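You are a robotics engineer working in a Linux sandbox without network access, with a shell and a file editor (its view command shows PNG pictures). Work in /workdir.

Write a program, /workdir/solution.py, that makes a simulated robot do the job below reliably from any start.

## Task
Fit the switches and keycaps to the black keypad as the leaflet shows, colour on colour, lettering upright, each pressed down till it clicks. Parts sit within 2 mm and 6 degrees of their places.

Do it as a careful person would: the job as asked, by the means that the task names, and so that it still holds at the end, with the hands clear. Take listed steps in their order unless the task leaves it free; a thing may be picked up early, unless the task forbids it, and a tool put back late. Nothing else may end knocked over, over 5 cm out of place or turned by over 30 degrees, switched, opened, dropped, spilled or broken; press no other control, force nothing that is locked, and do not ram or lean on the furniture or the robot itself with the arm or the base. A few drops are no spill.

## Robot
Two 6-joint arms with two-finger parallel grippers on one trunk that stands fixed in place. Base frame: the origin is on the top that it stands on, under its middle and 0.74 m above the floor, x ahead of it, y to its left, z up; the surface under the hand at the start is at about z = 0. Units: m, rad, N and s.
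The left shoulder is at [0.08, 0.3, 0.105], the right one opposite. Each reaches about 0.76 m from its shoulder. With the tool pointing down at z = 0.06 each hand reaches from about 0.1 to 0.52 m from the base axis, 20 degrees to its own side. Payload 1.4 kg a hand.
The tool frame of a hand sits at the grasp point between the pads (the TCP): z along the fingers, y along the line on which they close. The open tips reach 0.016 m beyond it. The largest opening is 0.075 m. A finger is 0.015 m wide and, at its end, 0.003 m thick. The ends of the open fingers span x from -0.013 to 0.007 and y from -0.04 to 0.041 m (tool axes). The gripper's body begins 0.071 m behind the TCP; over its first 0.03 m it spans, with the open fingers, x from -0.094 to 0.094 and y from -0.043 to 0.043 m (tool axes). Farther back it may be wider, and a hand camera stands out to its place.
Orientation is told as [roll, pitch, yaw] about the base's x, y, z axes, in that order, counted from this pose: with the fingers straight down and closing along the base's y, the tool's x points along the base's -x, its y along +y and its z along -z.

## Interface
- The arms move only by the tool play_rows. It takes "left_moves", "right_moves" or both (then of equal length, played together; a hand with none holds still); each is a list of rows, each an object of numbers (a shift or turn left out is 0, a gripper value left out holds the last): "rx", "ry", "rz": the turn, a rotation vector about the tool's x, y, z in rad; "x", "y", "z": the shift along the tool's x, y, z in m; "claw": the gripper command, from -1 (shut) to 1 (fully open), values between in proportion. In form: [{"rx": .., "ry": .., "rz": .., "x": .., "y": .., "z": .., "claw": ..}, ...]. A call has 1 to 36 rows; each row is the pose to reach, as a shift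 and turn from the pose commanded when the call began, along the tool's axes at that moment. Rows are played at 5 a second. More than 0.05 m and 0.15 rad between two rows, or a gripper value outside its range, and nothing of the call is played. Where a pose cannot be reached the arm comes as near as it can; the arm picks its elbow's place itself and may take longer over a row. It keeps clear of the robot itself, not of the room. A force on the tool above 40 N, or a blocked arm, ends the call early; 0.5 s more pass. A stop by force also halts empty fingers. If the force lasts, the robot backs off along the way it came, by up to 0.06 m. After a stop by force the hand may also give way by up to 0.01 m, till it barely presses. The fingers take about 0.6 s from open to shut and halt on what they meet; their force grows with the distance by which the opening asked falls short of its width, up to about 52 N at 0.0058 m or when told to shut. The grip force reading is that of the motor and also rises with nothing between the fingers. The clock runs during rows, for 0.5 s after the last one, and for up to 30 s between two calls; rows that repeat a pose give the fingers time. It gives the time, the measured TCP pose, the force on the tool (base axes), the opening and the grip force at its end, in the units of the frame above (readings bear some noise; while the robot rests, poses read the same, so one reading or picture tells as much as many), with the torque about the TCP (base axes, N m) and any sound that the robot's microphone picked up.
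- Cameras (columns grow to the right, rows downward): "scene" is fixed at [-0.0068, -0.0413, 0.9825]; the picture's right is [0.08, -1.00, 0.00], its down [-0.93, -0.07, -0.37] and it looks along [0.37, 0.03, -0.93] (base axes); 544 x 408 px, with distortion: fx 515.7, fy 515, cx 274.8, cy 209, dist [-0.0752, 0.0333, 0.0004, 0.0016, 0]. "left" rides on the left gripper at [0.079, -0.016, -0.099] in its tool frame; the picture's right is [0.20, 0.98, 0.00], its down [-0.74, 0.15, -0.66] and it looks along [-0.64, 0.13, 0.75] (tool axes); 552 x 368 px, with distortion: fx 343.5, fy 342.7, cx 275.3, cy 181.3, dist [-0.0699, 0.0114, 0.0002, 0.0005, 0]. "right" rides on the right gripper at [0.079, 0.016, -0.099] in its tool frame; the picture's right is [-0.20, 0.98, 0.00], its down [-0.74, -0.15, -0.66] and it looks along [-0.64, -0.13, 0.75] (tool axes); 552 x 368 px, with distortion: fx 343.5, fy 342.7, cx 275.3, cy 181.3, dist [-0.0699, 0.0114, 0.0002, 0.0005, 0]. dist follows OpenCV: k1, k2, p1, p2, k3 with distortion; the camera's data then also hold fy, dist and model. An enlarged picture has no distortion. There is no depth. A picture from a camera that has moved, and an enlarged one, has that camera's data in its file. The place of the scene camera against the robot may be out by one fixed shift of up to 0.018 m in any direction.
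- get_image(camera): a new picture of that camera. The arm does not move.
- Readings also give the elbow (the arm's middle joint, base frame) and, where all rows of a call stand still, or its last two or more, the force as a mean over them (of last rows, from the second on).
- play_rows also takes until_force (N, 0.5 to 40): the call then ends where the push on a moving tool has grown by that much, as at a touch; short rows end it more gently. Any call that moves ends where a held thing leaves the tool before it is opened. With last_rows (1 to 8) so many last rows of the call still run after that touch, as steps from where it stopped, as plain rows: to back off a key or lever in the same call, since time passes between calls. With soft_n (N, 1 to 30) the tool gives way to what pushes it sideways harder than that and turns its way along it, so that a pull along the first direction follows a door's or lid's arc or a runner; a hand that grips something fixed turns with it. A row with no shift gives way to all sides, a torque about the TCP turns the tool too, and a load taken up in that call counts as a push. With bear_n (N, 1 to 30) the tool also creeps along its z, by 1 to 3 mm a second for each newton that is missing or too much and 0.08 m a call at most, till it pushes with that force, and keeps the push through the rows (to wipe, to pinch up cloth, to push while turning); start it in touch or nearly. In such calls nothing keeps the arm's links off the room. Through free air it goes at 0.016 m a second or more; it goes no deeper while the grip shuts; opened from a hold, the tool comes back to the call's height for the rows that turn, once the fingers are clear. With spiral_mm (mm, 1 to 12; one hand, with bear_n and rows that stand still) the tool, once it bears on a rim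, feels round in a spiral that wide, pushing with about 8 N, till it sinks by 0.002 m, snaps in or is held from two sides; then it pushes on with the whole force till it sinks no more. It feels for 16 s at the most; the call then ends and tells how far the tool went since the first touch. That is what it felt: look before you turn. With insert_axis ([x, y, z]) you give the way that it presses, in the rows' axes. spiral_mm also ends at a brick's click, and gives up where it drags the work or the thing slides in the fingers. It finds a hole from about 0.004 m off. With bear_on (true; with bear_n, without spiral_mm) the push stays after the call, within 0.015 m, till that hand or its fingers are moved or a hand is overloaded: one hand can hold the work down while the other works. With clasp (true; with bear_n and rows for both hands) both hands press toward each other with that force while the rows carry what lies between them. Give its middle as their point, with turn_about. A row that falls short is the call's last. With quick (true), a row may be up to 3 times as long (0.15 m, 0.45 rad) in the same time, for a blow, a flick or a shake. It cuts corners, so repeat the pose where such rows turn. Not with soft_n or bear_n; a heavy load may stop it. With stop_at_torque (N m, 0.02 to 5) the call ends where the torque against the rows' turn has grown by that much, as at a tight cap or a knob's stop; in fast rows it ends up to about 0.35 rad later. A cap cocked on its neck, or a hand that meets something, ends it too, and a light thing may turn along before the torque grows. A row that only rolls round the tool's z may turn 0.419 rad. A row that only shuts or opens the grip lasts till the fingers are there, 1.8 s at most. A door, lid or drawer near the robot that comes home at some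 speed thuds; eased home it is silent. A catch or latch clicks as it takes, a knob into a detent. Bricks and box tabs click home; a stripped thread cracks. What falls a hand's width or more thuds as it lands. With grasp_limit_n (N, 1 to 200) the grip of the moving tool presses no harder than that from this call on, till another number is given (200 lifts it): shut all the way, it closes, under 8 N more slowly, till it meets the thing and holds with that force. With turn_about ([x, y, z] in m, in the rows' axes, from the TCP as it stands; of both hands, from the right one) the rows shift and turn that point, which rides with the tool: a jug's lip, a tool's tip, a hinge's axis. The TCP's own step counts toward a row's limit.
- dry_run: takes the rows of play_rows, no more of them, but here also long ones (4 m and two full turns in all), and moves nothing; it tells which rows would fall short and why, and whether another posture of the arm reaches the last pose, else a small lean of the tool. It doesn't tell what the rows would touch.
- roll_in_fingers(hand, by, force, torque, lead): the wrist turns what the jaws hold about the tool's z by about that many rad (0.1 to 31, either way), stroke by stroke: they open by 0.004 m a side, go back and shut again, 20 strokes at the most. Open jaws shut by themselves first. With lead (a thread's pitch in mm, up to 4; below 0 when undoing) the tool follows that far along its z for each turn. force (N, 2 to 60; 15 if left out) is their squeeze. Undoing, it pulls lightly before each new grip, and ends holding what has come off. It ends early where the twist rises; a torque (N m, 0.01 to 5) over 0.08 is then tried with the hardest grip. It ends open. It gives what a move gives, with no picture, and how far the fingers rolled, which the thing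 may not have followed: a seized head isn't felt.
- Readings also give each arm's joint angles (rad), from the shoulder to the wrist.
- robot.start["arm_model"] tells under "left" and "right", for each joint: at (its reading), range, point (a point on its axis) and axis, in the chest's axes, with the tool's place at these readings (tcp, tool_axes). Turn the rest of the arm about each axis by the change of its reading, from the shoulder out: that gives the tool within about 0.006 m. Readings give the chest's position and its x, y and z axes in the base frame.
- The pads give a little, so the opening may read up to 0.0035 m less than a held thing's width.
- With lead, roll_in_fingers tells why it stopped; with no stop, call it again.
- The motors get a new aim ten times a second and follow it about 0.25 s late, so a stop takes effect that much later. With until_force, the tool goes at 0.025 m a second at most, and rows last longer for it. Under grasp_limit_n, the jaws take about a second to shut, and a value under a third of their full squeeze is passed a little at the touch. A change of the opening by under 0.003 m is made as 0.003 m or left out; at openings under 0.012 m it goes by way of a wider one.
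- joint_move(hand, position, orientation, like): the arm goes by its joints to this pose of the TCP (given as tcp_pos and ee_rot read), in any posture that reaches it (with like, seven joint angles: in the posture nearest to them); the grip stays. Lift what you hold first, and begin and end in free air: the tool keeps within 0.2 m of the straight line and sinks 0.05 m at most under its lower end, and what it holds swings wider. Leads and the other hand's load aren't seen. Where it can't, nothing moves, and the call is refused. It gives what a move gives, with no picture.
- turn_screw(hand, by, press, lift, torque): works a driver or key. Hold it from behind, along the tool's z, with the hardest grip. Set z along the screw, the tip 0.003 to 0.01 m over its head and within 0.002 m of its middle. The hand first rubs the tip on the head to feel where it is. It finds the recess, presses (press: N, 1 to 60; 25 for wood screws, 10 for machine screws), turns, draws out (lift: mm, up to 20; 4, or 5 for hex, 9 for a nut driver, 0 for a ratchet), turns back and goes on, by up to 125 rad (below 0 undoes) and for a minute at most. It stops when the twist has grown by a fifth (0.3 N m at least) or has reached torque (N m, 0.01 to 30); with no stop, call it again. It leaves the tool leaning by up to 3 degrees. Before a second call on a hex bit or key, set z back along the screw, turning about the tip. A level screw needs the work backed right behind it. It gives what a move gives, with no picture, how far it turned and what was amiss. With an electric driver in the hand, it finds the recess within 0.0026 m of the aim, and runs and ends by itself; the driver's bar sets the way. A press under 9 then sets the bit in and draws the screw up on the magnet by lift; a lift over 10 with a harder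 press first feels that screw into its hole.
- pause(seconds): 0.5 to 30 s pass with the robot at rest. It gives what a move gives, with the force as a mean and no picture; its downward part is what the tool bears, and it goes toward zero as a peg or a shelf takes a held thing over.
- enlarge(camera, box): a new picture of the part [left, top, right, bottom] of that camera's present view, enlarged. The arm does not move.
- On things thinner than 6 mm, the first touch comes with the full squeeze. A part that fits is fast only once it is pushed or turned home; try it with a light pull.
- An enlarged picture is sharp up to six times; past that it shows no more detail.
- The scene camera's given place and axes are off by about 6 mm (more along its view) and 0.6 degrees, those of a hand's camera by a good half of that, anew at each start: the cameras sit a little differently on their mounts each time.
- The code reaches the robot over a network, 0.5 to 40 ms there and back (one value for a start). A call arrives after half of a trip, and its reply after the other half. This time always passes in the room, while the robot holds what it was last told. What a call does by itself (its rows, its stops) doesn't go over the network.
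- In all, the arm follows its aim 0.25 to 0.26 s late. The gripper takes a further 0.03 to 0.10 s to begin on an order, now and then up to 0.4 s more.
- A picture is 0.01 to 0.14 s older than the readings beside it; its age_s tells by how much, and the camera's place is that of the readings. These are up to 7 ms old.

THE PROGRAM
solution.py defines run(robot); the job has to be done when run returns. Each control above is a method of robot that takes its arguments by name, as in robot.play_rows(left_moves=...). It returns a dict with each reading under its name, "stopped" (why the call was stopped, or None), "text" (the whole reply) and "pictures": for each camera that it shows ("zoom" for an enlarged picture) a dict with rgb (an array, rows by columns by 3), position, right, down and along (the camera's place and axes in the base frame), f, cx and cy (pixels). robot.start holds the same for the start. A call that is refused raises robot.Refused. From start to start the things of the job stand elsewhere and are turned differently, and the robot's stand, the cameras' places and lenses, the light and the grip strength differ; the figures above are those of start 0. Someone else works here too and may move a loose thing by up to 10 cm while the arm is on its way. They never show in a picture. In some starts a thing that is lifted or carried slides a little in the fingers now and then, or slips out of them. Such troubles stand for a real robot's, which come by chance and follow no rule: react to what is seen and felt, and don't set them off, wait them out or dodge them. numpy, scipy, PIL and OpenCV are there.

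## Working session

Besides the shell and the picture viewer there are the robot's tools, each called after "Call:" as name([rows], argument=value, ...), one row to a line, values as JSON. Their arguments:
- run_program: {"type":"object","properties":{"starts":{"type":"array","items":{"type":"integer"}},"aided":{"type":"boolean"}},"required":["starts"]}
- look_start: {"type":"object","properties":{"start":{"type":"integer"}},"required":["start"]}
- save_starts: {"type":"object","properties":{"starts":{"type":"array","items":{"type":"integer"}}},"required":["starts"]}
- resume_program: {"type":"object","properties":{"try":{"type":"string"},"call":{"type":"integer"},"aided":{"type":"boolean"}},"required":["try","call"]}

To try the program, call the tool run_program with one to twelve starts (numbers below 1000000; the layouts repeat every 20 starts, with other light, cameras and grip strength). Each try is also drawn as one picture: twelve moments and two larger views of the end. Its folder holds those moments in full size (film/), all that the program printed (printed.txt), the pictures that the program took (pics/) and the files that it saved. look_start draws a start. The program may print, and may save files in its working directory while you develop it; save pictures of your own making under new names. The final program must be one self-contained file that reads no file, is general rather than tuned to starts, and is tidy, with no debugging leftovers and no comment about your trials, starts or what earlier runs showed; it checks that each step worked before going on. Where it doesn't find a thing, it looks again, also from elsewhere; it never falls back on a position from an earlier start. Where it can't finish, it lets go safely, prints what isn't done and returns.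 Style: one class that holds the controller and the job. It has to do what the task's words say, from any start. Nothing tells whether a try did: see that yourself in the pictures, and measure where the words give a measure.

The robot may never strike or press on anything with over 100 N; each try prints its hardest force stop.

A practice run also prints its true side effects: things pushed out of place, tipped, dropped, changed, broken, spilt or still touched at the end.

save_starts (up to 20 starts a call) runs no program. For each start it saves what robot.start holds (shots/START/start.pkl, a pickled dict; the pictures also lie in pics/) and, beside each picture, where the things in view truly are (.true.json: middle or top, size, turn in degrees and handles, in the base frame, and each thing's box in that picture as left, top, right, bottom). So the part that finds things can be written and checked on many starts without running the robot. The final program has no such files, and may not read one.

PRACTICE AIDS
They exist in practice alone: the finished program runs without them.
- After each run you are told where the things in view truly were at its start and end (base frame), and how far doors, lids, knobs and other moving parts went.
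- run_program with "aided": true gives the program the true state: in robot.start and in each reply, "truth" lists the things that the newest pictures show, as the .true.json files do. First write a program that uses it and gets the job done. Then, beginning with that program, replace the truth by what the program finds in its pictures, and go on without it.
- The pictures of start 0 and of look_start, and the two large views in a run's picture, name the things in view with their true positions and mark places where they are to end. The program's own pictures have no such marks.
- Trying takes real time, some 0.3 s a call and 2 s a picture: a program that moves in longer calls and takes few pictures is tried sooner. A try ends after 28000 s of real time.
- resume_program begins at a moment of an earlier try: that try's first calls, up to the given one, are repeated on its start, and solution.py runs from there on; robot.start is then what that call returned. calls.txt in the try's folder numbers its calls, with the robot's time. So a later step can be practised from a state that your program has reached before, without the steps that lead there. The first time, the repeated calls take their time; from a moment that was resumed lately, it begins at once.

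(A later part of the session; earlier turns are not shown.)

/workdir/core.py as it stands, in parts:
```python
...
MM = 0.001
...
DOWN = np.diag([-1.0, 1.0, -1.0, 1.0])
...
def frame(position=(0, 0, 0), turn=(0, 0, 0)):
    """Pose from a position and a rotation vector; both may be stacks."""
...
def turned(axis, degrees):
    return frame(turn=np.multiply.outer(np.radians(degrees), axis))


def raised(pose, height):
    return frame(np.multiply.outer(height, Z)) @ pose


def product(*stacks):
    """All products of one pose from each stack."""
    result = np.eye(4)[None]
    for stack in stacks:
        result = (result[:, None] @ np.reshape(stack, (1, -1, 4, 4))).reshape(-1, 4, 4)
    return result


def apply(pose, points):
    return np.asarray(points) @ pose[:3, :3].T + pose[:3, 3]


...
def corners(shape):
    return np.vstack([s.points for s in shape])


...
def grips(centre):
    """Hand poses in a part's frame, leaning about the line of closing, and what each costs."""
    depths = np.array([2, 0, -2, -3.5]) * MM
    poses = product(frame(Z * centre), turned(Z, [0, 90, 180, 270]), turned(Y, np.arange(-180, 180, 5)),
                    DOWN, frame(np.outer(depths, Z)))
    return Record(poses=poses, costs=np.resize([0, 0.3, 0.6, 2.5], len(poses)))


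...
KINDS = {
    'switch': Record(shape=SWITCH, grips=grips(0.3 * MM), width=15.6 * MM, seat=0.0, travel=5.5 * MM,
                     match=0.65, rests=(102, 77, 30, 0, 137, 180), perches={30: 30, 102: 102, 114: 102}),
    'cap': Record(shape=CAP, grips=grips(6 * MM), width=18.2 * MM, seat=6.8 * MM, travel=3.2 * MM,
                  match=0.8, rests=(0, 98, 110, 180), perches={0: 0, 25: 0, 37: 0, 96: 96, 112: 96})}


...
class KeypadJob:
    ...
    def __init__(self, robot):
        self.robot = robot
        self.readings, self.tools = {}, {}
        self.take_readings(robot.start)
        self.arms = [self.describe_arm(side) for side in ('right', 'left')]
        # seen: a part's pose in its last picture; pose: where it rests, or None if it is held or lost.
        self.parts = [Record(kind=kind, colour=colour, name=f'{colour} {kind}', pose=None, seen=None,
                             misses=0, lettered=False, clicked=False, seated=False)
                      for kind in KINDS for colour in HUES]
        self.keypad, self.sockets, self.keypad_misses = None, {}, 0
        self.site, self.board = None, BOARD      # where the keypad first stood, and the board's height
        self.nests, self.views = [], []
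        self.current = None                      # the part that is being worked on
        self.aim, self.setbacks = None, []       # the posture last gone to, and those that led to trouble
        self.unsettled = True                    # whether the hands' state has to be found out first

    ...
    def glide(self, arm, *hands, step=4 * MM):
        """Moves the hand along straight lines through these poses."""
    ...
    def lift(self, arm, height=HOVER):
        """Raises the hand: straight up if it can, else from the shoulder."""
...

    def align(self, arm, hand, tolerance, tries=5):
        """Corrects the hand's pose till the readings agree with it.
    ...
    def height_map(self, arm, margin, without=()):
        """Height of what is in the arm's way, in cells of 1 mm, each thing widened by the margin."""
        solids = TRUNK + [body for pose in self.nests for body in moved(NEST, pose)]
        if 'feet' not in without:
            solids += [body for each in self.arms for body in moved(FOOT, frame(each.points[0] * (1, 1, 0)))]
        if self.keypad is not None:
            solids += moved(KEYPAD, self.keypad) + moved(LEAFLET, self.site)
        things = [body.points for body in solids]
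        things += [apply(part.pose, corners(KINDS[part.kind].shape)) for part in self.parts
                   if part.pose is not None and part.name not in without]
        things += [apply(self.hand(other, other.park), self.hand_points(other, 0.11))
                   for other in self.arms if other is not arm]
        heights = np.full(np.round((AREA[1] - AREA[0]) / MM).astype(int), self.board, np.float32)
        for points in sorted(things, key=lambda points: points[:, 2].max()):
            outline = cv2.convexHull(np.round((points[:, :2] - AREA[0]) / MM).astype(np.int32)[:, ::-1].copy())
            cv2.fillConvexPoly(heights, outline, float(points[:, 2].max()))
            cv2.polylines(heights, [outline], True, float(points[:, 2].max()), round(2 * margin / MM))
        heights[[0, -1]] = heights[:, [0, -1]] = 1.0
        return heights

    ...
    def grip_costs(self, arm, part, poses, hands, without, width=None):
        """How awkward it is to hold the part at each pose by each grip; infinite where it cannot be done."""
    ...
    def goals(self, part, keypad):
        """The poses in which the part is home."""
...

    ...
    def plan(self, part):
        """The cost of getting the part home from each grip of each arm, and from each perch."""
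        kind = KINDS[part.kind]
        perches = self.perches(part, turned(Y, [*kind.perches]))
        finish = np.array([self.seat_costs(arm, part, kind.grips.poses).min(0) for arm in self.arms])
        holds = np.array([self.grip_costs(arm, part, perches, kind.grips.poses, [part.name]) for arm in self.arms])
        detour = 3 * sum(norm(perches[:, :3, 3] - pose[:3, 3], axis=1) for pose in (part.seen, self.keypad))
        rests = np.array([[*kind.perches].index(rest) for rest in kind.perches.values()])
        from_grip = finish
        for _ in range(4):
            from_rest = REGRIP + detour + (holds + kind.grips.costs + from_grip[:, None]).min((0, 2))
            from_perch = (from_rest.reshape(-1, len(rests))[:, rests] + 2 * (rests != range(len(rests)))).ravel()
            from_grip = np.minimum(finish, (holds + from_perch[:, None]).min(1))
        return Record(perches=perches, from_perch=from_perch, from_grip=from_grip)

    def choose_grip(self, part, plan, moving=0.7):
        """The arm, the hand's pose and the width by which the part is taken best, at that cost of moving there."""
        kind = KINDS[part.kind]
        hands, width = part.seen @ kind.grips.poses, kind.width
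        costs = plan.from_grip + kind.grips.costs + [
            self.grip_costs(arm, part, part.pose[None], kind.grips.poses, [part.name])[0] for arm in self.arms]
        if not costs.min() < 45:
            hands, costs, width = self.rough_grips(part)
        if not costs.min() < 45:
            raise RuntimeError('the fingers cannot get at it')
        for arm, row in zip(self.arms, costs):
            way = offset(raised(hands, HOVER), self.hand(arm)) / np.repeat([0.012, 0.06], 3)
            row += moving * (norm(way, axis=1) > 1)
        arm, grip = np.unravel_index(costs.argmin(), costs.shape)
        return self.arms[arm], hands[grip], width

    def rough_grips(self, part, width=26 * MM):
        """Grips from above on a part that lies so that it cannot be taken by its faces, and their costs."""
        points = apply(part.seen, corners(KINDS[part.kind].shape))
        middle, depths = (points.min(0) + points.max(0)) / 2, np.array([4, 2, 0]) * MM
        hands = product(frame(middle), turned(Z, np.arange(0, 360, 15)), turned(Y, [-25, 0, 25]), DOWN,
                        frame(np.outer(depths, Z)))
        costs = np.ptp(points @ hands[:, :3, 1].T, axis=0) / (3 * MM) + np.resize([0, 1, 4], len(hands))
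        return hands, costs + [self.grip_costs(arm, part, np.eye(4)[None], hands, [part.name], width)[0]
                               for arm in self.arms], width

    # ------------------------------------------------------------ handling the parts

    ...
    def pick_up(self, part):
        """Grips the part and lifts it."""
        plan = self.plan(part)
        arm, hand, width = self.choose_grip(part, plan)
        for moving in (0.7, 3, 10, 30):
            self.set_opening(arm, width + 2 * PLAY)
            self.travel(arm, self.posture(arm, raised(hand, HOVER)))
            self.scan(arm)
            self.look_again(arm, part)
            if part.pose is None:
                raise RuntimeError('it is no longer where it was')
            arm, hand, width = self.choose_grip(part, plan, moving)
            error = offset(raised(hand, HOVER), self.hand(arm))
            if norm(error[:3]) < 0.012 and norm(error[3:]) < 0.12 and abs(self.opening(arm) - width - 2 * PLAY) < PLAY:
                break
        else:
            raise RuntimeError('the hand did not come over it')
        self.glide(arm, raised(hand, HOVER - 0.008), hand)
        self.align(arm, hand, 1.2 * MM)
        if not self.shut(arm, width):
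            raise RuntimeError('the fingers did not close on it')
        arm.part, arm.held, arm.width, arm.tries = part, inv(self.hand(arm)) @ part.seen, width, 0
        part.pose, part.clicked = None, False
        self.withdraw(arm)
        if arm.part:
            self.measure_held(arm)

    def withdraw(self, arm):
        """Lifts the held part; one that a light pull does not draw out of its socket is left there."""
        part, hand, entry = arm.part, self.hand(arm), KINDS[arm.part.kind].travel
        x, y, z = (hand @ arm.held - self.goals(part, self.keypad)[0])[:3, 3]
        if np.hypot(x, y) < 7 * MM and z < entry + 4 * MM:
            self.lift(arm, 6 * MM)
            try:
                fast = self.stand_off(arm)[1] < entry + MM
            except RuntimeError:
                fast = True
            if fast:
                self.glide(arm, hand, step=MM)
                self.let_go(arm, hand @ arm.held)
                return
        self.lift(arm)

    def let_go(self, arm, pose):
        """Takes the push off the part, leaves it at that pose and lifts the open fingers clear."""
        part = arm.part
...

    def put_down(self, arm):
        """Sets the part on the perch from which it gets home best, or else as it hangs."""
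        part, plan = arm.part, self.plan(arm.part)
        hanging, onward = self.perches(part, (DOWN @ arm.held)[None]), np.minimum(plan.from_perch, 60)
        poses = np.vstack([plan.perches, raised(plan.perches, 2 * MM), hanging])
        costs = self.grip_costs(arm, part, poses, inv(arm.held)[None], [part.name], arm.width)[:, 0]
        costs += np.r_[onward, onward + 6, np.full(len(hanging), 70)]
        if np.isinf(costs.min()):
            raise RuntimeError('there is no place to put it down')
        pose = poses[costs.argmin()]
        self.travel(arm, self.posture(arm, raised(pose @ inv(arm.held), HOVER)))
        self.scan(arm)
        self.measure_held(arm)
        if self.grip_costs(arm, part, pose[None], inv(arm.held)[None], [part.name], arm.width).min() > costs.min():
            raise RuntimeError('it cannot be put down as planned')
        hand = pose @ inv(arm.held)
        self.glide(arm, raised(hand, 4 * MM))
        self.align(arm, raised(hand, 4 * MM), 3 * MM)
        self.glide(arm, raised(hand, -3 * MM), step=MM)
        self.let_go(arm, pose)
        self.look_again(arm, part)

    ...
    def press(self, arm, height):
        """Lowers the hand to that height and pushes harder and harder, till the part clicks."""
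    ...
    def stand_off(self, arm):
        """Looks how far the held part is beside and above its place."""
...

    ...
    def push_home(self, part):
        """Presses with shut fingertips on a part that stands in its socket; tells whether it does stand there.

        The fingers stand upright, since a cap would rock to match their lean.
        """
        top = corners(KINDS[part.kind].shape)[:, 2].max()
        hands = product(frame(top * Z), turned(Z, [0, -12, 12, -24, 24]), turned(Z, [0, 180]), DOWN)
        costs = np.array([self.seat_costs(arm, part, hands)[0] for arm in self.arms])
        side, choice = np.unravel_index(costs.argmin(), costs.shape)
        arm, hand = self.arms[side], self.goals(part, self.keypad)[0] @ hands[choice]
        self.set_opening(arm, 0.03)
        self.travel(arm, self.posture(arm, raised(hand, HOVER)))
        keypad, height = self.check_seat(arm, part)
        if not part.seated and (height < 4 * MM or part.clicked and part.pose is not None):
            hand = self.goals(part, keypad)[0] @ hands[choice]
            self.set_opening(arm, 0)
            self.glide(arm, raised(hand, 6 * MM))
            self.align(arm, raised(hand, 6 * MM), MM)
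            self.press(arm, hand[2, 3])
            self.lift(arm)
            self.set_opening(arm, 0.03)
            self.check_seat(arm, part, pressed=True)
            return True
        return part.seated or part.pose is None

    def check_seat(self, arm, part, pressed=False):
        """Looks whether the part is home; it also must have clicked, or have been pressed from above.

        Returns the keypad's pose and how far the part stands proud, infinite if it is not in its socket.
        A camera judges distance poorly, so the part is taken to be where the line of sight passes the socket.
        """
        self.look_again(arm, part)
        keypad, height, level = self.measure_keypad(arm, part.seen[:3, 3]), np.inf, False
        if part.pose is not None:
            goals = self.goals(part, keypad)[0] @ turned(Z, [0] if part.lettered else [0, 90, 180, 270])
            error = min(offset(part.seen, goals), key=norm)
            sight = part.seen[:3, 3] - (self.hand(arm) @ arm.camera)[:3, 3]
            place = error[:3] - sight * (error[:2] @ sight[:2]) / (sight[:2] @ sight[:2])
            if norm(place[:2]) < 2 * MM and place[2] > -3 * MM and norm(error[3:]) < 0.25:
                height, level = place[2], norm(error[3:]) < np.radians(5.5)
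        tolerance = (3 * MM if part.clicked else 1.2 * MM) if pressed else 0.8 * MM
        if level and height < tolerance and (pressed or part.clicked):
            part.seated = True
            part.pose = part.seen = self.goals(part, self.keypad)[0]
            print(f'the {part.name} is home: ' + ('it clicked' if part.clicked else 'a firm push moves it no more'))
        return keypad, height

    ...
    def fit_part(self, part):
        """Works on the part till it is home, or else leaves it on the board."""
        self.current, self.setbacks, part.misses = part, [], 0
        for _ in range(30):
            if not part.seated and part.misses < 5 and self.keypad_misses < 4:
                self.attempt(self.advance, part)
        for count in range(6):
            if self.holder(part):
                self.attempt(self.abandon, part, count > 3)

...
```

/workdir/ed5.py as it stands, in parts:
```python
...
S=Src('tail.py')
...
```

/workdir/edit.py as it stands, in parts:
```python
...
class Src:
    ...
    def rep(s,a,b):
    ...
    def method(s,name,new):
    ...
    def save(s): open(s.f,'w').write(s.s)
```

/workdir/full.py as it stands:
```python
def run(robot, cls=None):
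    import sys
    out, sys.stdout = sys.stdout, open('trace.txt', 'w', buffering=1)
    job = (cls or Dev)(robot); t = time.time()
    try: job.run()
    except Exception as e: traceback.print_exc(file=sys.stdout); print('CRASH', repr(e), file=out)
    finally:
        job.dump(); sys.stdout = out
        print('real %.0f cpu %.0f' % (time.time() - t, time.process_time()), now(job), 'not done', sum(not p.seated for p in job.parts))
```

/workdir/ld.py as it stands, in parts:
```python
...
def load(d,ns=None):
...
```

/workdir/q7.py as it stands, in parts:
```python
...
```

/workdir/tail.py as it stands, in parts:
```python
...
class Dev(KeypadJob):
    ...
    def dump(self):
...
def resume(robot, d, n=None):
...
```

```bash
cd /workdir
cat > ed9.py <<'E'
exec(open('edit.py').read()); S=Src()
S.rep("perches={0: 0, 25: 0, 37: 0, 96: 96, 112: 96})}","perches={0: 0, 25: 0, 37: 0, 96: 96, 112: 96, 165: 180, 180: 180})}")
S.rep("""match=0.8, rests=(0, 98, 110, 180), perches=""","""match=0.8, rests=(0, 98, 110, 180),
                  perches=""")
S.rep("""        holds = np.array([self.grip_costs(arm, part, perches, kind.grips.poses, [part.name]) for arm in self.arms])
""","""        holds = np.array([np.vstack([self.grip_costs(arm, part, some, kind.grips.poses, [part.name])
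                                     for some in np.array_split(perches, 12)]) for arm in self.arms])
""")
S.rep("""        things = [body.points for body in solids]
        things += [apply(part.pose, corners(KINDS[part.kind].shape)) for part in self.parts
                   if part.pose is not None and part.name not in without]
""","""        things = [body.points for body in solids]
        things += [apply(part.pose, body.points) for part in self.parts for body in KINDS[part.kind].shape
                   if part.pose is not None and part.name not in without]
""")
S.rep("""        if not costs.min() < 45:
            raise RuntimeError('the fingers cannot get at it')
""","""        if not costs.min() < 45 + 20 * len(self.setbacks):
            raise RuntimeError('the fingers cannot get at it')
""")
S.method('rough_grips','''    def rough_grips(self, part, width=26 * MM):
        """Grips from above on a part that lies so that it cannot be taken by its faces, and their costs."""
        points = apply(part.seen, corners(KINDS[part.kind].shape))
        shifts = np.array([(x, 0, depth) for x in (0, -3, 3) for depth in (4, 2, 0)]) * MM
        hands = product(frame((points.min(0) + points.max(0)) / 2), turned(Z, np.arange(0, 360, 15)),
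                        turned(Y, [-25, 0, 25]), DOWN, frame(shifts))
        costs = np.ptp(points @ hands[:, :3, 1].T, axis=0) / (3 * MM)
        costs += np.resize(np.add.outer([0, 3, 3], [0, 1, 4]), len(hands))
        return hands, costs + [self.grip_costs(arm, part, np.eye(4)[None], hands, [part.name], width)[0]
                               for arm in self.arms], width
''')
S.rep("""        plan = self.plan(part)
        arm, hand, width = self.choose_grip(part, plan)
""","""        plan = self.plan(part)
        if np.isinf(plan.from_grip).all():
            raise RuntimeError('the way to its socket is blocked')
        arm, hand, width = self.choose_grip(part, plan)
""")
S.method('withdraw','''    def withdraw(self, arm):
        """Lifts the held part; one that a light pull does not draw out of its socket is left there."""
        part, hand, entry = arm.part, self.hand(arm), KINDS[arm.part.kind].travel
        x, y, z = (hand @ arm.held - self.goals(part, self.keypad)[0])[:3, 3]
        for least in (2 * MM, entry + MM) if np.hypot(x, y) < 7 * MM and z < entry + 4 * MM else ():
            self.lift(arm, 6 * MM)
            try:
                height = self.stand_off(arm)[1]
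            except RuntimeError:
                height = 0
            if height < least:
                self.glide(arm, hand, step=MM)
                self.let_go(arm, hand @ arm.held)
                return
            if height > entry + MM:
                break
        self.lift(arm)
''')
S.rep("""Sets the part on the perch from which it gets home best, or else as it hangs.""","""Sets the part on the perch from which it gets home best, or else on any free place as it hangs.""")
S.rep("""        costs += np.r_[onward, onward + 6, np.full(len(hanging), 70)]
""","""        costs += np.r_[onward, onward + 6, self.chance.uniform(70, 73, len(hanging))]
""")
S.rep("""        self.unsettled = True                    # whether""","""        self.chance = np.random.default_rng(0)
        self.unsettled = True                    # whether""")
S.rep("""            self.align(arm, raised(hand, 6 * MM), MM)
            self.press(arm, hand[2, 3])
""","""            self.align(arm, raised(hand, 6 * MM), MM)
            heard, part.clicked = part.clicked, False
            self.press(arm, hand[2, 3])
            part.clicked |= heard
""")
S.rep("""Returns the keypad's pose and how far the part stands proud, infinite if it is not in its socket.
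""","""Returns the keypad's pose and how far the part stands proud; that is infinite if it is not in its
        socket, or stands loosely in it and so twisted that it had better be set anew.
""")
S.rep("""            if norm(place[:2]) < 2 * MM and place[2] > -3 * MM and norm(error[3:]) < 0.25:
""","""            twisted = place[2] > 0.8 * MM and abs(error[5]) > np.radians(3.5)
            if norm(place[:2]) < 2 * MM and place[2] > -3 * MM and norm(error[3:]) < 0.25 and not twisted:
""")
S.rep("""            if not part.seated and part.misses < 5 and self.keypad_misses < 4:
""","""            if not part.seated and len(self.setbacks) < 12 and part.misses < 5 and self.keypad_misses < 4:
""")
S.save()
E
python ed9.py; awk 'length>120 {print FILENAME": "FNR": "$0}' core.py; export OMP_NUM_THREADS=1; python q7.py; cat > q8.py <<'E'
exec(open('ld.py').read()); import __main__, solution
def revive(d,n):
    D=load(d,[]); job=Dev.__new__(Dev); vars(job).update(pickle.loads(D['snaps'][n])); job.readings={}; job.chance=np.random.default_rng(0)
    for l in D['log'][:n]: job.readings.update(l['reply'])
    return D,job
if __name__=='__main__':
    D,job=revive('036_start44',528); part=job.parts[7]; plan=job.plan(part); print(job.choose_grip(part,plan)[1][:3,3])
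    D,job=revive('036_start43',650); part=job.parts[8]; plan=job.plan(part); print(job.choose_grip(part,plan)[1][:3,3])
    F=plan.from_perch.reshape(-1,12,7); print(plan.perches[::84,:2,3].T.round(2)); print(np.isfinite(F[:,:,6]).sum(1), F[:,:,6].min(1), np.isfinite(F[:,:,0]).sum(1))
E
python q8.py
```

```text
rss 364.056
blue cap 2.9011237621307373 101.065189 588
blue switch 1.1011762619018555 34.31043 252
488
1095s #0   choose_grip right at [-2.1 -0.  -2.1] lean 160 side 0.0 hand tilt -19 yaw 28
[ 0.31 -0.19  0.04]
1389s #0   choose_grip right at [ 0.  0. -8.] lean -180 side -0.0 hand tilt -0 yaw 30
[ 0.19 -0.43  0.01]
[[ 0.19  0.23  0.23  0.23  0.25  0.26  0.26]
 [-0.42  0.09 -0.09 -0.18 -0.23  0.18 -0.  ]]
[12 12 12 12 12 12 12] [18.61 20.35 18.92 18.67 18.61 20.43 19.37] [12 12 12 12 12 12 12]
```

```bash
cd /workdir && cat > e16.py <<'E'

def run(robot):
    import sys
    out, sys.stdout = sys.stdout, open('trace.txt', 'w', buffering=1)
    def when(r, n): return float(open('/workdir/runs/%s/calls.txt' % r).read().split('\n')[n - 1].split()[1])
    RUN, CALL, NAMES = min(CASES, key=lambda c: abs(when(*c[:2]) - robot.start.get('time_s', 0)))
    job = resume(robot, RUN, CALL); job.chance = np.random.default_rng(0)
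    try:
        for name in NAMES: job.fit_part(next(p for p in job.parts if p.name == name))
    except Exception as e: traceback.print_exc(file=sys.stdout); print('CRASH', repr(e), file=out)
    finally: job.dump(); sys.stdout = out
E
(cat core.py tail.py full.py e16.py; echo "CASES = [('036_start44', 519, ['green cap', 'blue cap']), ('036_start43', 597, ['blue cap']), ('036_start55', 700, ['orange cap'])]") > solution.py; python -c "import solution"; sed -n 519p runs/036_start44/calls.txt; sed -n 597p runs/036_start43/calls.txt; sed -n 700p runs/036_start55/calls.txt
```

```text
519 1079.4 s play_rows
597 1270.8 s play_rows
700 1384.5 s play_rows
```

Call:
resume_program(try="036_start44", call=519, aided=true)

```text
start 44: the program ran to its end; ended at 1409 s after 170 calls; force stops 0; side effects: none; picture: runs/037_start44/film.png
truly, at the start (base frame, m): red key switch middle [0.388, -0.001, 0.013], turned 130.0 degrees; red keycap middle [0.364, -0.338, 0.012], turned 92.0 degrees; yellow key switch middle [0.329, 0.158, 0.013], turned -126.0 degrees; yellow keycap middle [0.426, -0.139, 0.012], turned 48.0 degrees; green key switch middle [0.385, -0.131, 0.013], turned -101.0 degrees; green keycap middle [0.314, -0.386, 0.012], turned -42.0 degrees; blue key switch middle [0.366, 0.039, 0.013], turned 15.0 degrees; blue keycap middle [0.383, -0.401, 0.012], turned 142.0 degrees; orange key switch middle [0.357, -0.086, 0.013], turned -3.0 degrees; orange keycap middle [0.374, -0.513, 0.012], turned 90.0 degrees; keypad case middle [0.295, -0.18, 0.022], turned -90.0 degrees; grey job board middle [0.305, -0.18, 0.008], turned -90.0 degrees; keypad leaflet middle [0.58, -0.17, 0.133], turned -89.0 degrees
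truly, at the end (base frame, m): red keycap middle [0.295, -0.128, 0.039], turned -91.0 degrees; yellow keycap middle [0.295, -0.148, 0.039], turned -90.0 degrees; green keycap middle [0.295, -0.168, 0.039], turned -90.0 degrees; blue key switch middle [0.295, -0.188, 0.029], turned 90.0 degrees; blue keycap middle [0.295, -0.188, 0.039], turned -90.0 degrees; orange key switch middle [0.295, -0.208, 0.029], turned 89.0 degrees; orange keycap middle [0.374, -0.513, 0.012], turned 90.0 degrees; keypad case middle [0.295, -0.18, 0.022], turned -90.0 degrees; grey job board middle [0.305, -0.18, 0.008], turned -90.0 degrees; keypad leaflet middle [0.58, -0.17, 0.133], turned -89.0 degrees
```

Call:
resume_program(try="036_start43", call=597, aided=true)

```text
start 43: the program ran to its end; ended at 1512 s after 109 calls; force stops 0; side effects: none; picture: runs/038_start43/film.png
truly, at the start (base frame, m): red key switch middle [0.354, -0.167, 0.013], turned -43.0 degrees; red keycap middle [0.385, -0.334, 0.012], turned 41.0 degrees; yellow key switch middle [0.303, 0.167, 0.013], turned -30.0 degrees; yellow keycap middle [0.363, -0.069, 0.012], turned 12.0 degrees; green key switch middle [0.39, -0.235, 0.013], turned -152.0 degrees; green keycap middle [0.399, -0.091, 0.012], turned -144.0 degrees; blue key switch middle [0.297, -0.243, 0.013], turned 92.0 degrees; blue keycap middle [0.414, -0.29, 0.012], turned -67.0 degrees; orange key switch middle [0.31, -0.017, 0.013], turned -39.0 degrees; orange keycap middle [0.422, -0.359, 0.012], turned -11.0 degrees; keypad case middle [0.295, -0.13, 0.022], turned -90.0 degrees; grey job board middle [0.305, -0.13, 0.008], turned -90.0 degrees; keypad leaflet middle [0.58, -0.13, 0.133], turned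 -90.0 degrees
truly, at the end (base frame, m): red keycap middle [0.295, -0.078, 0.039], turned -90.0 degrees; yellow keycap middle [0.295, -0.098, 0.039], turned -90.0 degrees; green keycap middle [0.295, -0.118, 0.039], turned -90.0 degrees; blue key switch middle [0.295, -0.138, 0.029], turned -91.0 degrees; blue keycap middle [0.295, -0.138, 0.039], turned -90.0 degrees; orange key switch middle [0.295, -0.158, 0.029], turned 90.0 degrees; orange keycap middle [0.422, -0.359, 0.012], turned -11.0 degrees; keypad case middle [0.295, -0.13, 0.022], turned -90.0 degrees; grey job board middle [0.305, -0.13, 0.008], turned -90.0 degrees; keypad leaflet middle [0.58, -0.13, 0.133], turned -90.0 degrees
```

Call:
resume_program(try="036_start55", call=700, aided=true)

```text
start 55: the program ran to its end; ended at 1473 s after 49 calls; force stops 0; side effects: none; picture: runs/039_start55/film.png
truly, at the start (base frame, m): red key switch middle [0.427, -0.015, 0.013], turned 168.0 degrees; red keycap middle [0.341, -0.283, 0.012], turned -172.0 degrees; yellow keycap middle [0.415, -0.191, 0.012], turned -169.0 degrees; green key switch middle [0.353, -0.069, 0.013], turned 170.0 degrees; green keycap middle [0.374, -0.206, 0.012], turned 56.0 degrees; blue key switch middle [0.353, -0.114, 0.013], turned 10.0 degrees; blue keycap middle [0.399, -0.25, 0.012], turned 171.0 degrees; orange key switch middle [0.426, -0.155, 0.013], turned 33.0 degrees; orange keycap middle [0.284, -0.515, 0.012], turned -61.0 degrees; keypad case middle [0.295, -0.18, 0.022], turned -90.0 degrees; grey job board middle [0.305, -0.18, 0.008], turned -90.0 degrees; keypad leaflet middle [0.58, -0.18, 0.133], turned -90.0 degrees
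truly, at the end (base frame, m): red keycap middle [0.295, -0.128, 0.039], turned -90.0 degrees; yellow keycap middle [0.295, -0.148, 0.039], turned -90.0 degrees; green key switch middle [0.295, -0.168, 0.029], turned 90.0 degrees; green keycap middle [0.295, -0.168, 0.039], turned -90.0 degrees; blue keycap middle [0.295, -0.188, 0.039], turned -90.0 degrees; orange key switch middle [0.295, -0.208, 0.029], turned 91.0 degrees; orange keycap middle [0.295, -0.208, 0.039], turned -90.0 degrees; keypad case middle [0.295, -0.18, 0.022], turned -90.0 degrees; grey job board middle [0.305, -0.18, 0.008], turned -90.0 degrees; keypad leaflet middle [0.58, -0.18, 0.133], turned -90.0 degrees
```

```bash
cd /workdir; wc -l core.py; sed -n 1,330p core.py
```

```text
1406 core.py
"""Fits the key switches and keycaps to the sampler keypad.

Everything is measured with the hand cameras, by fitting the contours of small solid models to
enlarged pictures. The fingers show where each camera sits, and views of the keypad give the
errors of the joint readings. A part that cannot go to its socket in one grip is put down in a
better pose and gripped anew. It is then lined up over its socket, pressed till it clicks and
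checked in a picture.

Lengths are in metres, except in the outlines of shapes, which are in millimetres. The hand
frame has the tool's axes and lies midway between the ends of the fingertips.
"""
from itertools import permutations
from types import SimpleNamespace as Record

import cv2
import numpy as np
from numpy.linalg import inv, norm
from scipy.ndimage import gaussian_filter1d, map_coordinates, maximum_filter1d
from scipy.optimize import least_squares
from scipy.spatial import ConvexHull
from scipy.spatial.transform import Rotation

MM = 0.001
X, Y, Z = np.eye(3)
DOWN = np.diag([-1.0, 1.0, -1.0, 1.0])


# ---------------------------------------------------------------- poses

def frame(position=(0, 0, 0), turn=(0, 0, 0)):
    """Pose from a position and a rotation vector; both may be stacks."""
    position, turn = np.broadcast_arrays(np.asarray(position, float), np.asarray(turn, float))
    angle = norm(turn, axis=-1)[..., None, None] / np.pi
    skew = np.cross(np.eye(3), turn[..., None, :])
    pose = np.zeros(position.shape[:-1] + (4, 4))
    pose[..., :3, :3] = np.eye(3) + np.sinc(angle) * skew + np.sinc(angle / 2) ** 2 / 2 * skew @ skew
    pose[..., :3, 3], pose[..., 3, 3] = position, 1
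    return pose


def turned(axis, degrees):
    return frame(turn=np.multiply.outer(np.radians(degrees), axis))


def raised(pose, height):
    return frame(np.multiply.outer(height, Z)) @ pose


def product(*stacks):
    """All products of one pose from each stack."""
    result = np.eye(4)[None]
    for stack in stacks:
        result = (result[:, None] @ np.reshape(stack, (1, -1, 4, 4))).reshape(-1, 4, 4)
    return result


def apply(pose, points):
    return np.asarray(points) @ pose[:3, :3].T + pose[:3, 3]


def offset(pose, origin):
    """Shift and turn from origin to pose, as six numbers."""
    turn = pose[..., :3, :3] @ np.swapaxes(origin[..., :3, :3], -1, -2)
    turn = Rotation.from_matrix(turn.reshape(-1, 3, 3)).as_rotvec().reshape(turn.shape[:-1])
    return np.concatenate([pose[..., :3, 3] - origin[..., :3, 3], turn], axis=-1)


def nudged(pose, step):
    return frame(pose[:3, 3] + step[:3], step[3:]) @ frame(-pose[:3, 3]) @ pose


def tilt(pose):
    """Degrees between the pose's z and the vertical."""
    return np.degrees(np.arccos(np.clip(pose[..., 2, 2], -1, 1)))


# ---------------------------------------------------------------- shapes: lists of convex solids

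COLOURED, DARK, LIGHT, HIDING = 1, 2, 3, 4


def solid(tone, *rings):
    points = np.vstack(rings) * MM
    hull = ConvexHull(points)
    faces = hull.equations
    edges = [(*np.delete(hull.simplices[f], k), f, g) for f in range(len(faces))
             for k, g in enumerate(hull.neighbors[f]) if g > f and faces[f, :3] @ faces[g, :3] < 0.99999]
    sharp = [tone == COLOURED and faces[f, :3] @ faces[g, :3] < 0.6 for _, _, f, g in edges]
    return Record(tone=tone, points=points, faces=faces, edges=np.array(edges), sharp=np.array(sharp),
                  planes=np.unique(faces.round(7), axis=0))


def box(tone, xs, ys, zs):
    return solid(tone, [(x, y, z) for x in xs for y in ys for z in zs])


def square(width, z, radius=0.0):
    """Corner points of a level square with rounded corners."""
    arc = np.exp(1j * np.linspace(0, np.pi / 2, 4 if radius else 1))
    points = np.outer(1j ** np.arange(4), (width / 2 - radius) * (1 + 1j) + radius * arc).ravel()
    return np.c_[points.real, points.imag, np.full(len(points), z)]


def circle(radius, z, x=0.0):
    points = x + radius * np.exp(2j * np.pi * np.arange(16) / 16)
    return np.c_[points.real, points.imag, np.full(16, z)]


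def strokes(tone, z, *rectangles):
    """Print on a level face, as rectangles (x0, x1, y0, y1)."""
    return [box(tone, r[:2], r[2:], (z, z + 0.02)) for r in rectangles]


def moved(shape, pose, tone=None):
    back = inv(pose)
    return [Record(tone=tone or s.tone, points=apply(pose, s.points), faces=s.faces @ back,
                   edges=s.edges, sharp=s.sharp, planes=s.planes @ back) for s in shape]


def corners(shape):
    return np.vstack([s.points for s in shape])


def wire(shape, spacing):
    """Points along all edges of a shape."""
    points = np.vstack([np.linspace(a, b, int(norm(b - a) / spacing) + 2)
                        for s in shape for a, b in s.points[s.edges[:, :2]]])
    return points[np.unique(np.round(points / (0.6 * spacing)), axis=0, return_index=True)[1]]


def fingers(opening):
    return [s for side in (1, -1) for s in moved(FINGER, np.diag([1, side, 1, 1]) @ frame(Y * opening / 2))]


# The parts in the leaflet's order, with their hues in degrees.
HUES = {'red': 2, 'yellow': 46, 'green': 134, 'blue': 218, 'orange': 23}

# A switch has its origin under its flange, a cap in the middle of its lower rim.
SWITCH = [solid(DARK, circle(1.2, -8.39), circle(1.83, -7.54), circle(1.83, -5.49)),
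          solid(DARK, square(12.06, -5.49), square(13.67, -4.26), square(13.67, 0)),
          solid(COLOURED, square(15.68, 0), square(15.68, 1.1)),
          solid(COLOURED, square(14.1, 1.1, 0.83), square(13.51, 6.31, 0.83)),
          solid(COLOURED, square(5.85, 6.31), square(5.85, 9.39)),
          box(COLOURED, (-1.96, 1.96), (-0.55, 0.55), (9.39, 13.47)),
          box(COLOURED, (-0.55, 0.55), (-1.96, 1.96), (9.39, 13.47))]
CAP = [solid(COLOURED, square(18.36, 0, 0.86), square(16.75, 8.31), square(15.76, 11.56, 2.05))]
LETTER_Z = 12.29
LETTER = strokes(DARK, LETTER_Z, (-4.38, -3.16, -2.91, 2.9), (-3.16, -0.1, 1.96, 2.9), (-3.16, -0.19, -0.8, 0.15))

# The keypad has its origin in the middle of its plate, with x along the sockets toward the knob.
SOCKETS = np.array([-52.0, -32.0, -12.0, 8.0, 28.0])
STRIPE_Y = -17.02
CASE_HEIGHT = 20.2 * MM
BOARD = 6 * MM   # the thickness of the board that all stands on
KEYPAD = [box(DARK, (-72, 72), (-32, 32), (-20, 0)), solid(DARK, circle(9, 0, 56), circle(9, 12, 56))]
STRIPES = strokes(LIGHT, 0, *[(x - 6.1, x + 6.3, STRIPE_Y - 1.6, STRIPE_Y + 1.6) for x in SOCKETS])
HOLES = strokes(DARK, 0, *[(x - 7, x + 7, -7, 7) for x in SOCKETS])
PRINT = STRIPES + strokes(
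    LIGHT, 0,
    *[stroke for x in SOCKETS - 4.41 for stroke in
      ((x, x + 1.42, -26.9, -21.03), (x + 1.42, x + 4.2, -22.07, -21.03), (x + 1.42, x + 4.1, -24.78, -23.73))],
    *[(x - 0.4, x + 0.4, 19.9, 24.25) for x in (-56.3, -53.3, -40.7, -30, -13.5, -10.9, -3.9, -1.1, 15.7, 19.8, 23.2)],
    (-12.5, -9.2, 23.42, 24.25), (20.2, 22.2, 19.9, 20.72), (23.6, 26, 23.45, 24.25), (23.6, 26, 19.9, 20.72))
# The room that the leaflet takes up as it leans back behind the keypad.
LEAFLET = [box(DARK, (-225, 225), (180 + 0.57 * z, 400), (-26, z - 16)) for z in range(0, 280, 10)]
NEST = [solid(DARK, square(22, 0, 2), square(22, 9, 2))]
# The room that the robot's trunk and the foot of an arm take up.
TRUNK = [solid(DARK, circle(65, 0), circle(65, 1000))]
FOOT = [solid(DARK, circle(95, 0), circle(95, 190))]

# One finger (y outward from its pad), the rest of the gripper, and the camera in its own frame.
KNUCKLE = [(4.85, 7.73, -27.2), (4.88, 0.64, -24), (-24.9, 0.4, -19.6), (-26, 8, -24)]
ROOT = [(4.89, 15.4, -45.75), (4.44, 1.73, -42.7), (-41.9, 1.8, -40.1), (-39.6, 14.4, -39)]
FINGER = [solid(DARK, [(4.48, 0, -0.37), (-6.27, 0, -0.17), (5.38, 1.97, -0.51), (4.7, 3.1, -0.6),
                       (-4.5, 2.9, -1), (4.76, 0, -12.7)], KNUCKLE),
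          solid(DARK, KNUCKLE, ROOT),
          solid(HIDING, ROOT, [(x, y, -66) for x in (-92, 6) for y in (2, 28)])]
BODY = [box(HIDING, (-95, 6), (-43, 43), (-100, -70)), box(HIDING, (-76, -12), (-32, 32), (-210, -100))]
CAMERA = [box(HIDING, (-14, 14), (-14, 14), (-22, 6))]
FINGER_WIRE = np.vstack([wire(FINGER[:1], 3.5 * MM), wire(FINGER[1:], 10 * MM)])
BODY_WIRE = np.vstack([wire(BODY[:1], 25 * MM), corners(BODY[1:])])
TIPS = frame((0.001, 0, 0.016))


def grips(centre):
    """Hand poses in a part's frame, leaning about the line of closing, and what each costs."""
    depths = np.array([2, 0, -2, -3.5]) * MM
    poses = product(frame(Z * centre), turned(Z, [0, 90, 180, 270]), turned(Y, np.arange(-180, 180, 5)),
                    DOWN, frame(np.outer(depths, Z)))
    return Record(poses=poses, costs=np.resize([0, 0.3, 0.6, 2.5], len(poses)))


# rests: tilts at which a part lies still; perches: tilts at which it may be let go for a new grip,
# each with the rest that it settles in; seat: height of its origin over the plate when home;
# travel: how far it goes in from where it first meets its socket.
KINDS = {
    'switch': Record(shape=SWITCH, grips=grips(0.3 * MM), width=15.6 * MM, seat=0.0, travel=5.5 * MM,
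                     match=0.65, rests=(102, 77, 30, 0, 137, 180), perches={30: 30, 102: 102, 114: 102}),
    'cap': Record(shape=CAP, grips=grips(6 * MM), width=18.2 * MM, seat=6.8 * MM, travel=3.2 * MM,
                  match=0.8, rests=(0, 98, 110, 180),
                  perches={0: 0, 25: 0, 37: 0, 96: 96, 112: 96, 165: 180, 180: 180})}


# ---------------------------------------------------------------- pictures

def camera_pose(data):
    return frame(data['position'], Rotation.from_matrix(np.c_[data['right'], data['down'], data['along']]).as_rotvec())


def project(picture, pose, points):
    local = apply(inv(picture.pose) @ pose, points)
    return local[..., :2] / np.maximum(local[..., 2:], MM) * picture.f + picture.centre


def rays(picture, pixels):
    """Lines of sight in the base frame, scaled to unit depth."""
    flat = (np.asarray(pixels) - picture.centre) / picture.f
    return np.concatenate([flat, np.ones_like(flat[..., :1])], axis=-1) @ picture.pose[:3, :3].T


def sample(image, pixels):
    return map_coordinates(image, [pixels[..., 1], pixels[..., 0]], order=1, mode='nearest')


def chroma(picture, colour):
    """How much of the colour each pixel holds; greys give zero."""
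    axis = cv2.cvtColor(np.float32([[[HUES[colour], 1, 1]]]), cv2.COLOR_HSV2RGB)[0, 0]
    axis -= axis.mean()
    return picture.rgb @ (axis / norm(axis))


def paint(picture, shape, pose, step=1):
    """The shape's tones as the picture would show them, at every step-th pixel."""
    canvas = np.zeros(picture.value[::step, ::step].shape, np.uint8)
    eye = apply(inv(pose), picture.pose[:3, 3])
    for body in sorted(shape, key=lambda s: -abs(s.points[:, 2].mean() - eye[2])):
        pixels = np.clip(project(picture, pose, body.points) / step, -9999, 9999)
        cv2.fillConvexPoly(canvas, cv2.convexHull((pixels * 16).astype(np.int32)), body.tone, shift=4)
    return canvas


def colour_mask(picture, colour):
    hue, saturation, value = np.moveaxis(cv2.cvtColor(picture.rgb, cv2.COLOR_RGB2HSV), -1, 0)
    gaps = {name: abs((hue - centre + 180) % 360 - 180) for name, centre in HUES.items()}
    nearest = gaps[colour] <= np.minimum(np.min(list(gaps.values()), axis=0), 28)
    return nearest & (saturation > 0.33) & (saturation * value > 20)


def blobs(picture, mask, height, known=()):
    """Patches of the mask, each with its place and size at that height; known things hardly count."""
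    hidden = np.pad(paint(picture, picture.hand, np.eye(4))[1:-1, 1:-1], 1, constant_values=1)
    hidden = cv2.dilate(hidden, np.ones((5, 5), np.uint8)) > 0
    margin = int(picture.f * 3 * MM / (picture.pose[2, 3] - height)) + 1
    weights = np.where(cv2.dilate(paint(picture, known, np.eye(4)), np.ones((margin, margin), np.uint8)), 0.05, 1)
    count, labels = cv2.connectedComponents(mask.astype(np.uint8))
    sizes = np.bincount(labels.ravel(), weights.ravel(), count)
    found = []
    for label in np.flatnonzero(sizes[1:] >= 10) + 1:
        patch = labels == label
        pixel = weights[patch] @ np.argwhere(patch)[:, ::-1] / sizes[label]
        ray = rays(picture, pixel)
        depth = (height - picture.pose[2, 3]) / min(ray[2], -0.01)
        found.append(Record(place=picture.pose[:3, 3] + depth * ray, pixel=pixel, cut=hidden[patch].any(),
                            area=sizes[label] * (depth / picture.f / MM) ** 2 / norm(ray), mask=patch))
    return found


def first_hit(shape, eye, directions):
    """Index of the solid that each line of sight meets first, or -1."""
    nearest, index = np.full(len(directions), np.inf), np.full(len(directions), -1)
    for k, body in enumerate(shape):
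        slope = body.planes[:, :3] @ directions.T
        reach = -(body.planes @ np.r_[eye, 1])[:, None] / np.where(slope == 0, 1e-12, slope)
        enter, leave = np.where(slope < 0, reach, 0).max(0), np.where(slope < 0, np.inf, reach).min(0)
        hit = (enter < leave) & (enter < nearest)
        nearest[hit], index[hit] = enter[hit], k
    return index


def contour(picture, shape, pose, hiding):
    """Points on the shape's visible borders, their normals in the picture and the tones either side."""
    eye = apply(inv(pose), picture.pose[:3, 3])
    points, normals, owners = [], [], []
    for k, body in enumerate(shape):
        facing = (body.faces @ np.r_[eye, 1] > 0)[body.edges[:, 2:]]
        ends = body.points[body.edges[(facing.sum(1) == 1) | facing.all(1) & body.sharp, :2]]
        pixels = project(picture, pose, ends)
        for (a, b), (p, q) in zip(ends, pixels):
            count = min(int(norm(q - p) / 3), 150)
            normal = (q - p)[::-1] * (1, -1) / (norm(q - p) + 1e-9)
            points.append(a + np.outer(np.arange(count) + 0.5, b - a) / max(count, 1))
            normals += [normal * np.sign(normal @ (p - pixels.mean((0, 1))))] * count
            owners += [k] * count
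    points, normals = np.vstack(points), np.reshape(normals, (-1, 2))
    pixels = project(picture, pose, points)
    scene = shape + moved(hiding, inv(pose))
    probes = pixels + np.multiply.outer([-0.1, 0.1, -1.2, 2], normals)
    hits = first_hit(scene, eye, rays(picture, probes.reshape(-1, 2)) @ pose[:3, :3]).reshape(4, -1)
    inner, outer, deep, far = np.array([s.tone for s in scene] + [0])[hits]
    keep = (hits[0] == owners) & (inner == deep) & (outer == far) & (inner != HIDING)
    keep &= (inner == COLOURED) | (outer != HIDING) & (outer != inner)
    keep &= ((pixels > 4) & (pixels < np.array(picture.value.shape[::-1]) - 5)).all(1)
    return points[keep], normals[keep], inner[keep], outer[keep]


def fit(picture, shape, pose, colour=None, search=0.0, hiding=None, firmness=15.0, reach=1.6 * MM):
    """Moves the shape till its borders lie on the picture's edges.

    It is first shifted across the view by up to `search`, then drawn to edges within `reach`.
    `firmness` holds its turn near the given one. The score is the share of its borders on an edge.
    """
    hiding = picture.hand if hiding is None else hiding
    images = picture.value, chroma(picture, colour) if colour else picture.value
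    camera, start = picture.pose, pose
    scale = picture.f / apply(inv(camera), pose[:3, 3])[2]
    for radius in [0] * (search > 0) + [r for r in (18, 12, 8) if r < reach * scale] + [5, 3, 2, 2]:
        points, normals, inner, outer = contour(picture, shape, pose, hiding)
        if len(points) < 25:
            return Record(pose=start, score=0.0, evidence=0.0)
        tinted, crease = (inner == COLOURED) != (outer == COLOURED), inner == outer
        sign = np.where((inner == COLOURED) | (inner == LIGHT), 1, -1)
        pixels = project(picture, pose, points)

        def brightness(at):
            return sign * np.where(tinted, sample(images[1], at), sample(images[0], at))

        if radius == 0:
            grid = np.linspace(-1, 1, 31) * search * scale
            shifts = np.stack(np.meshgrid(grid, grid), -1).reshape(-1, 1, 2)
            probe = normals * max(1.5, grid[1] - grid[0])
```

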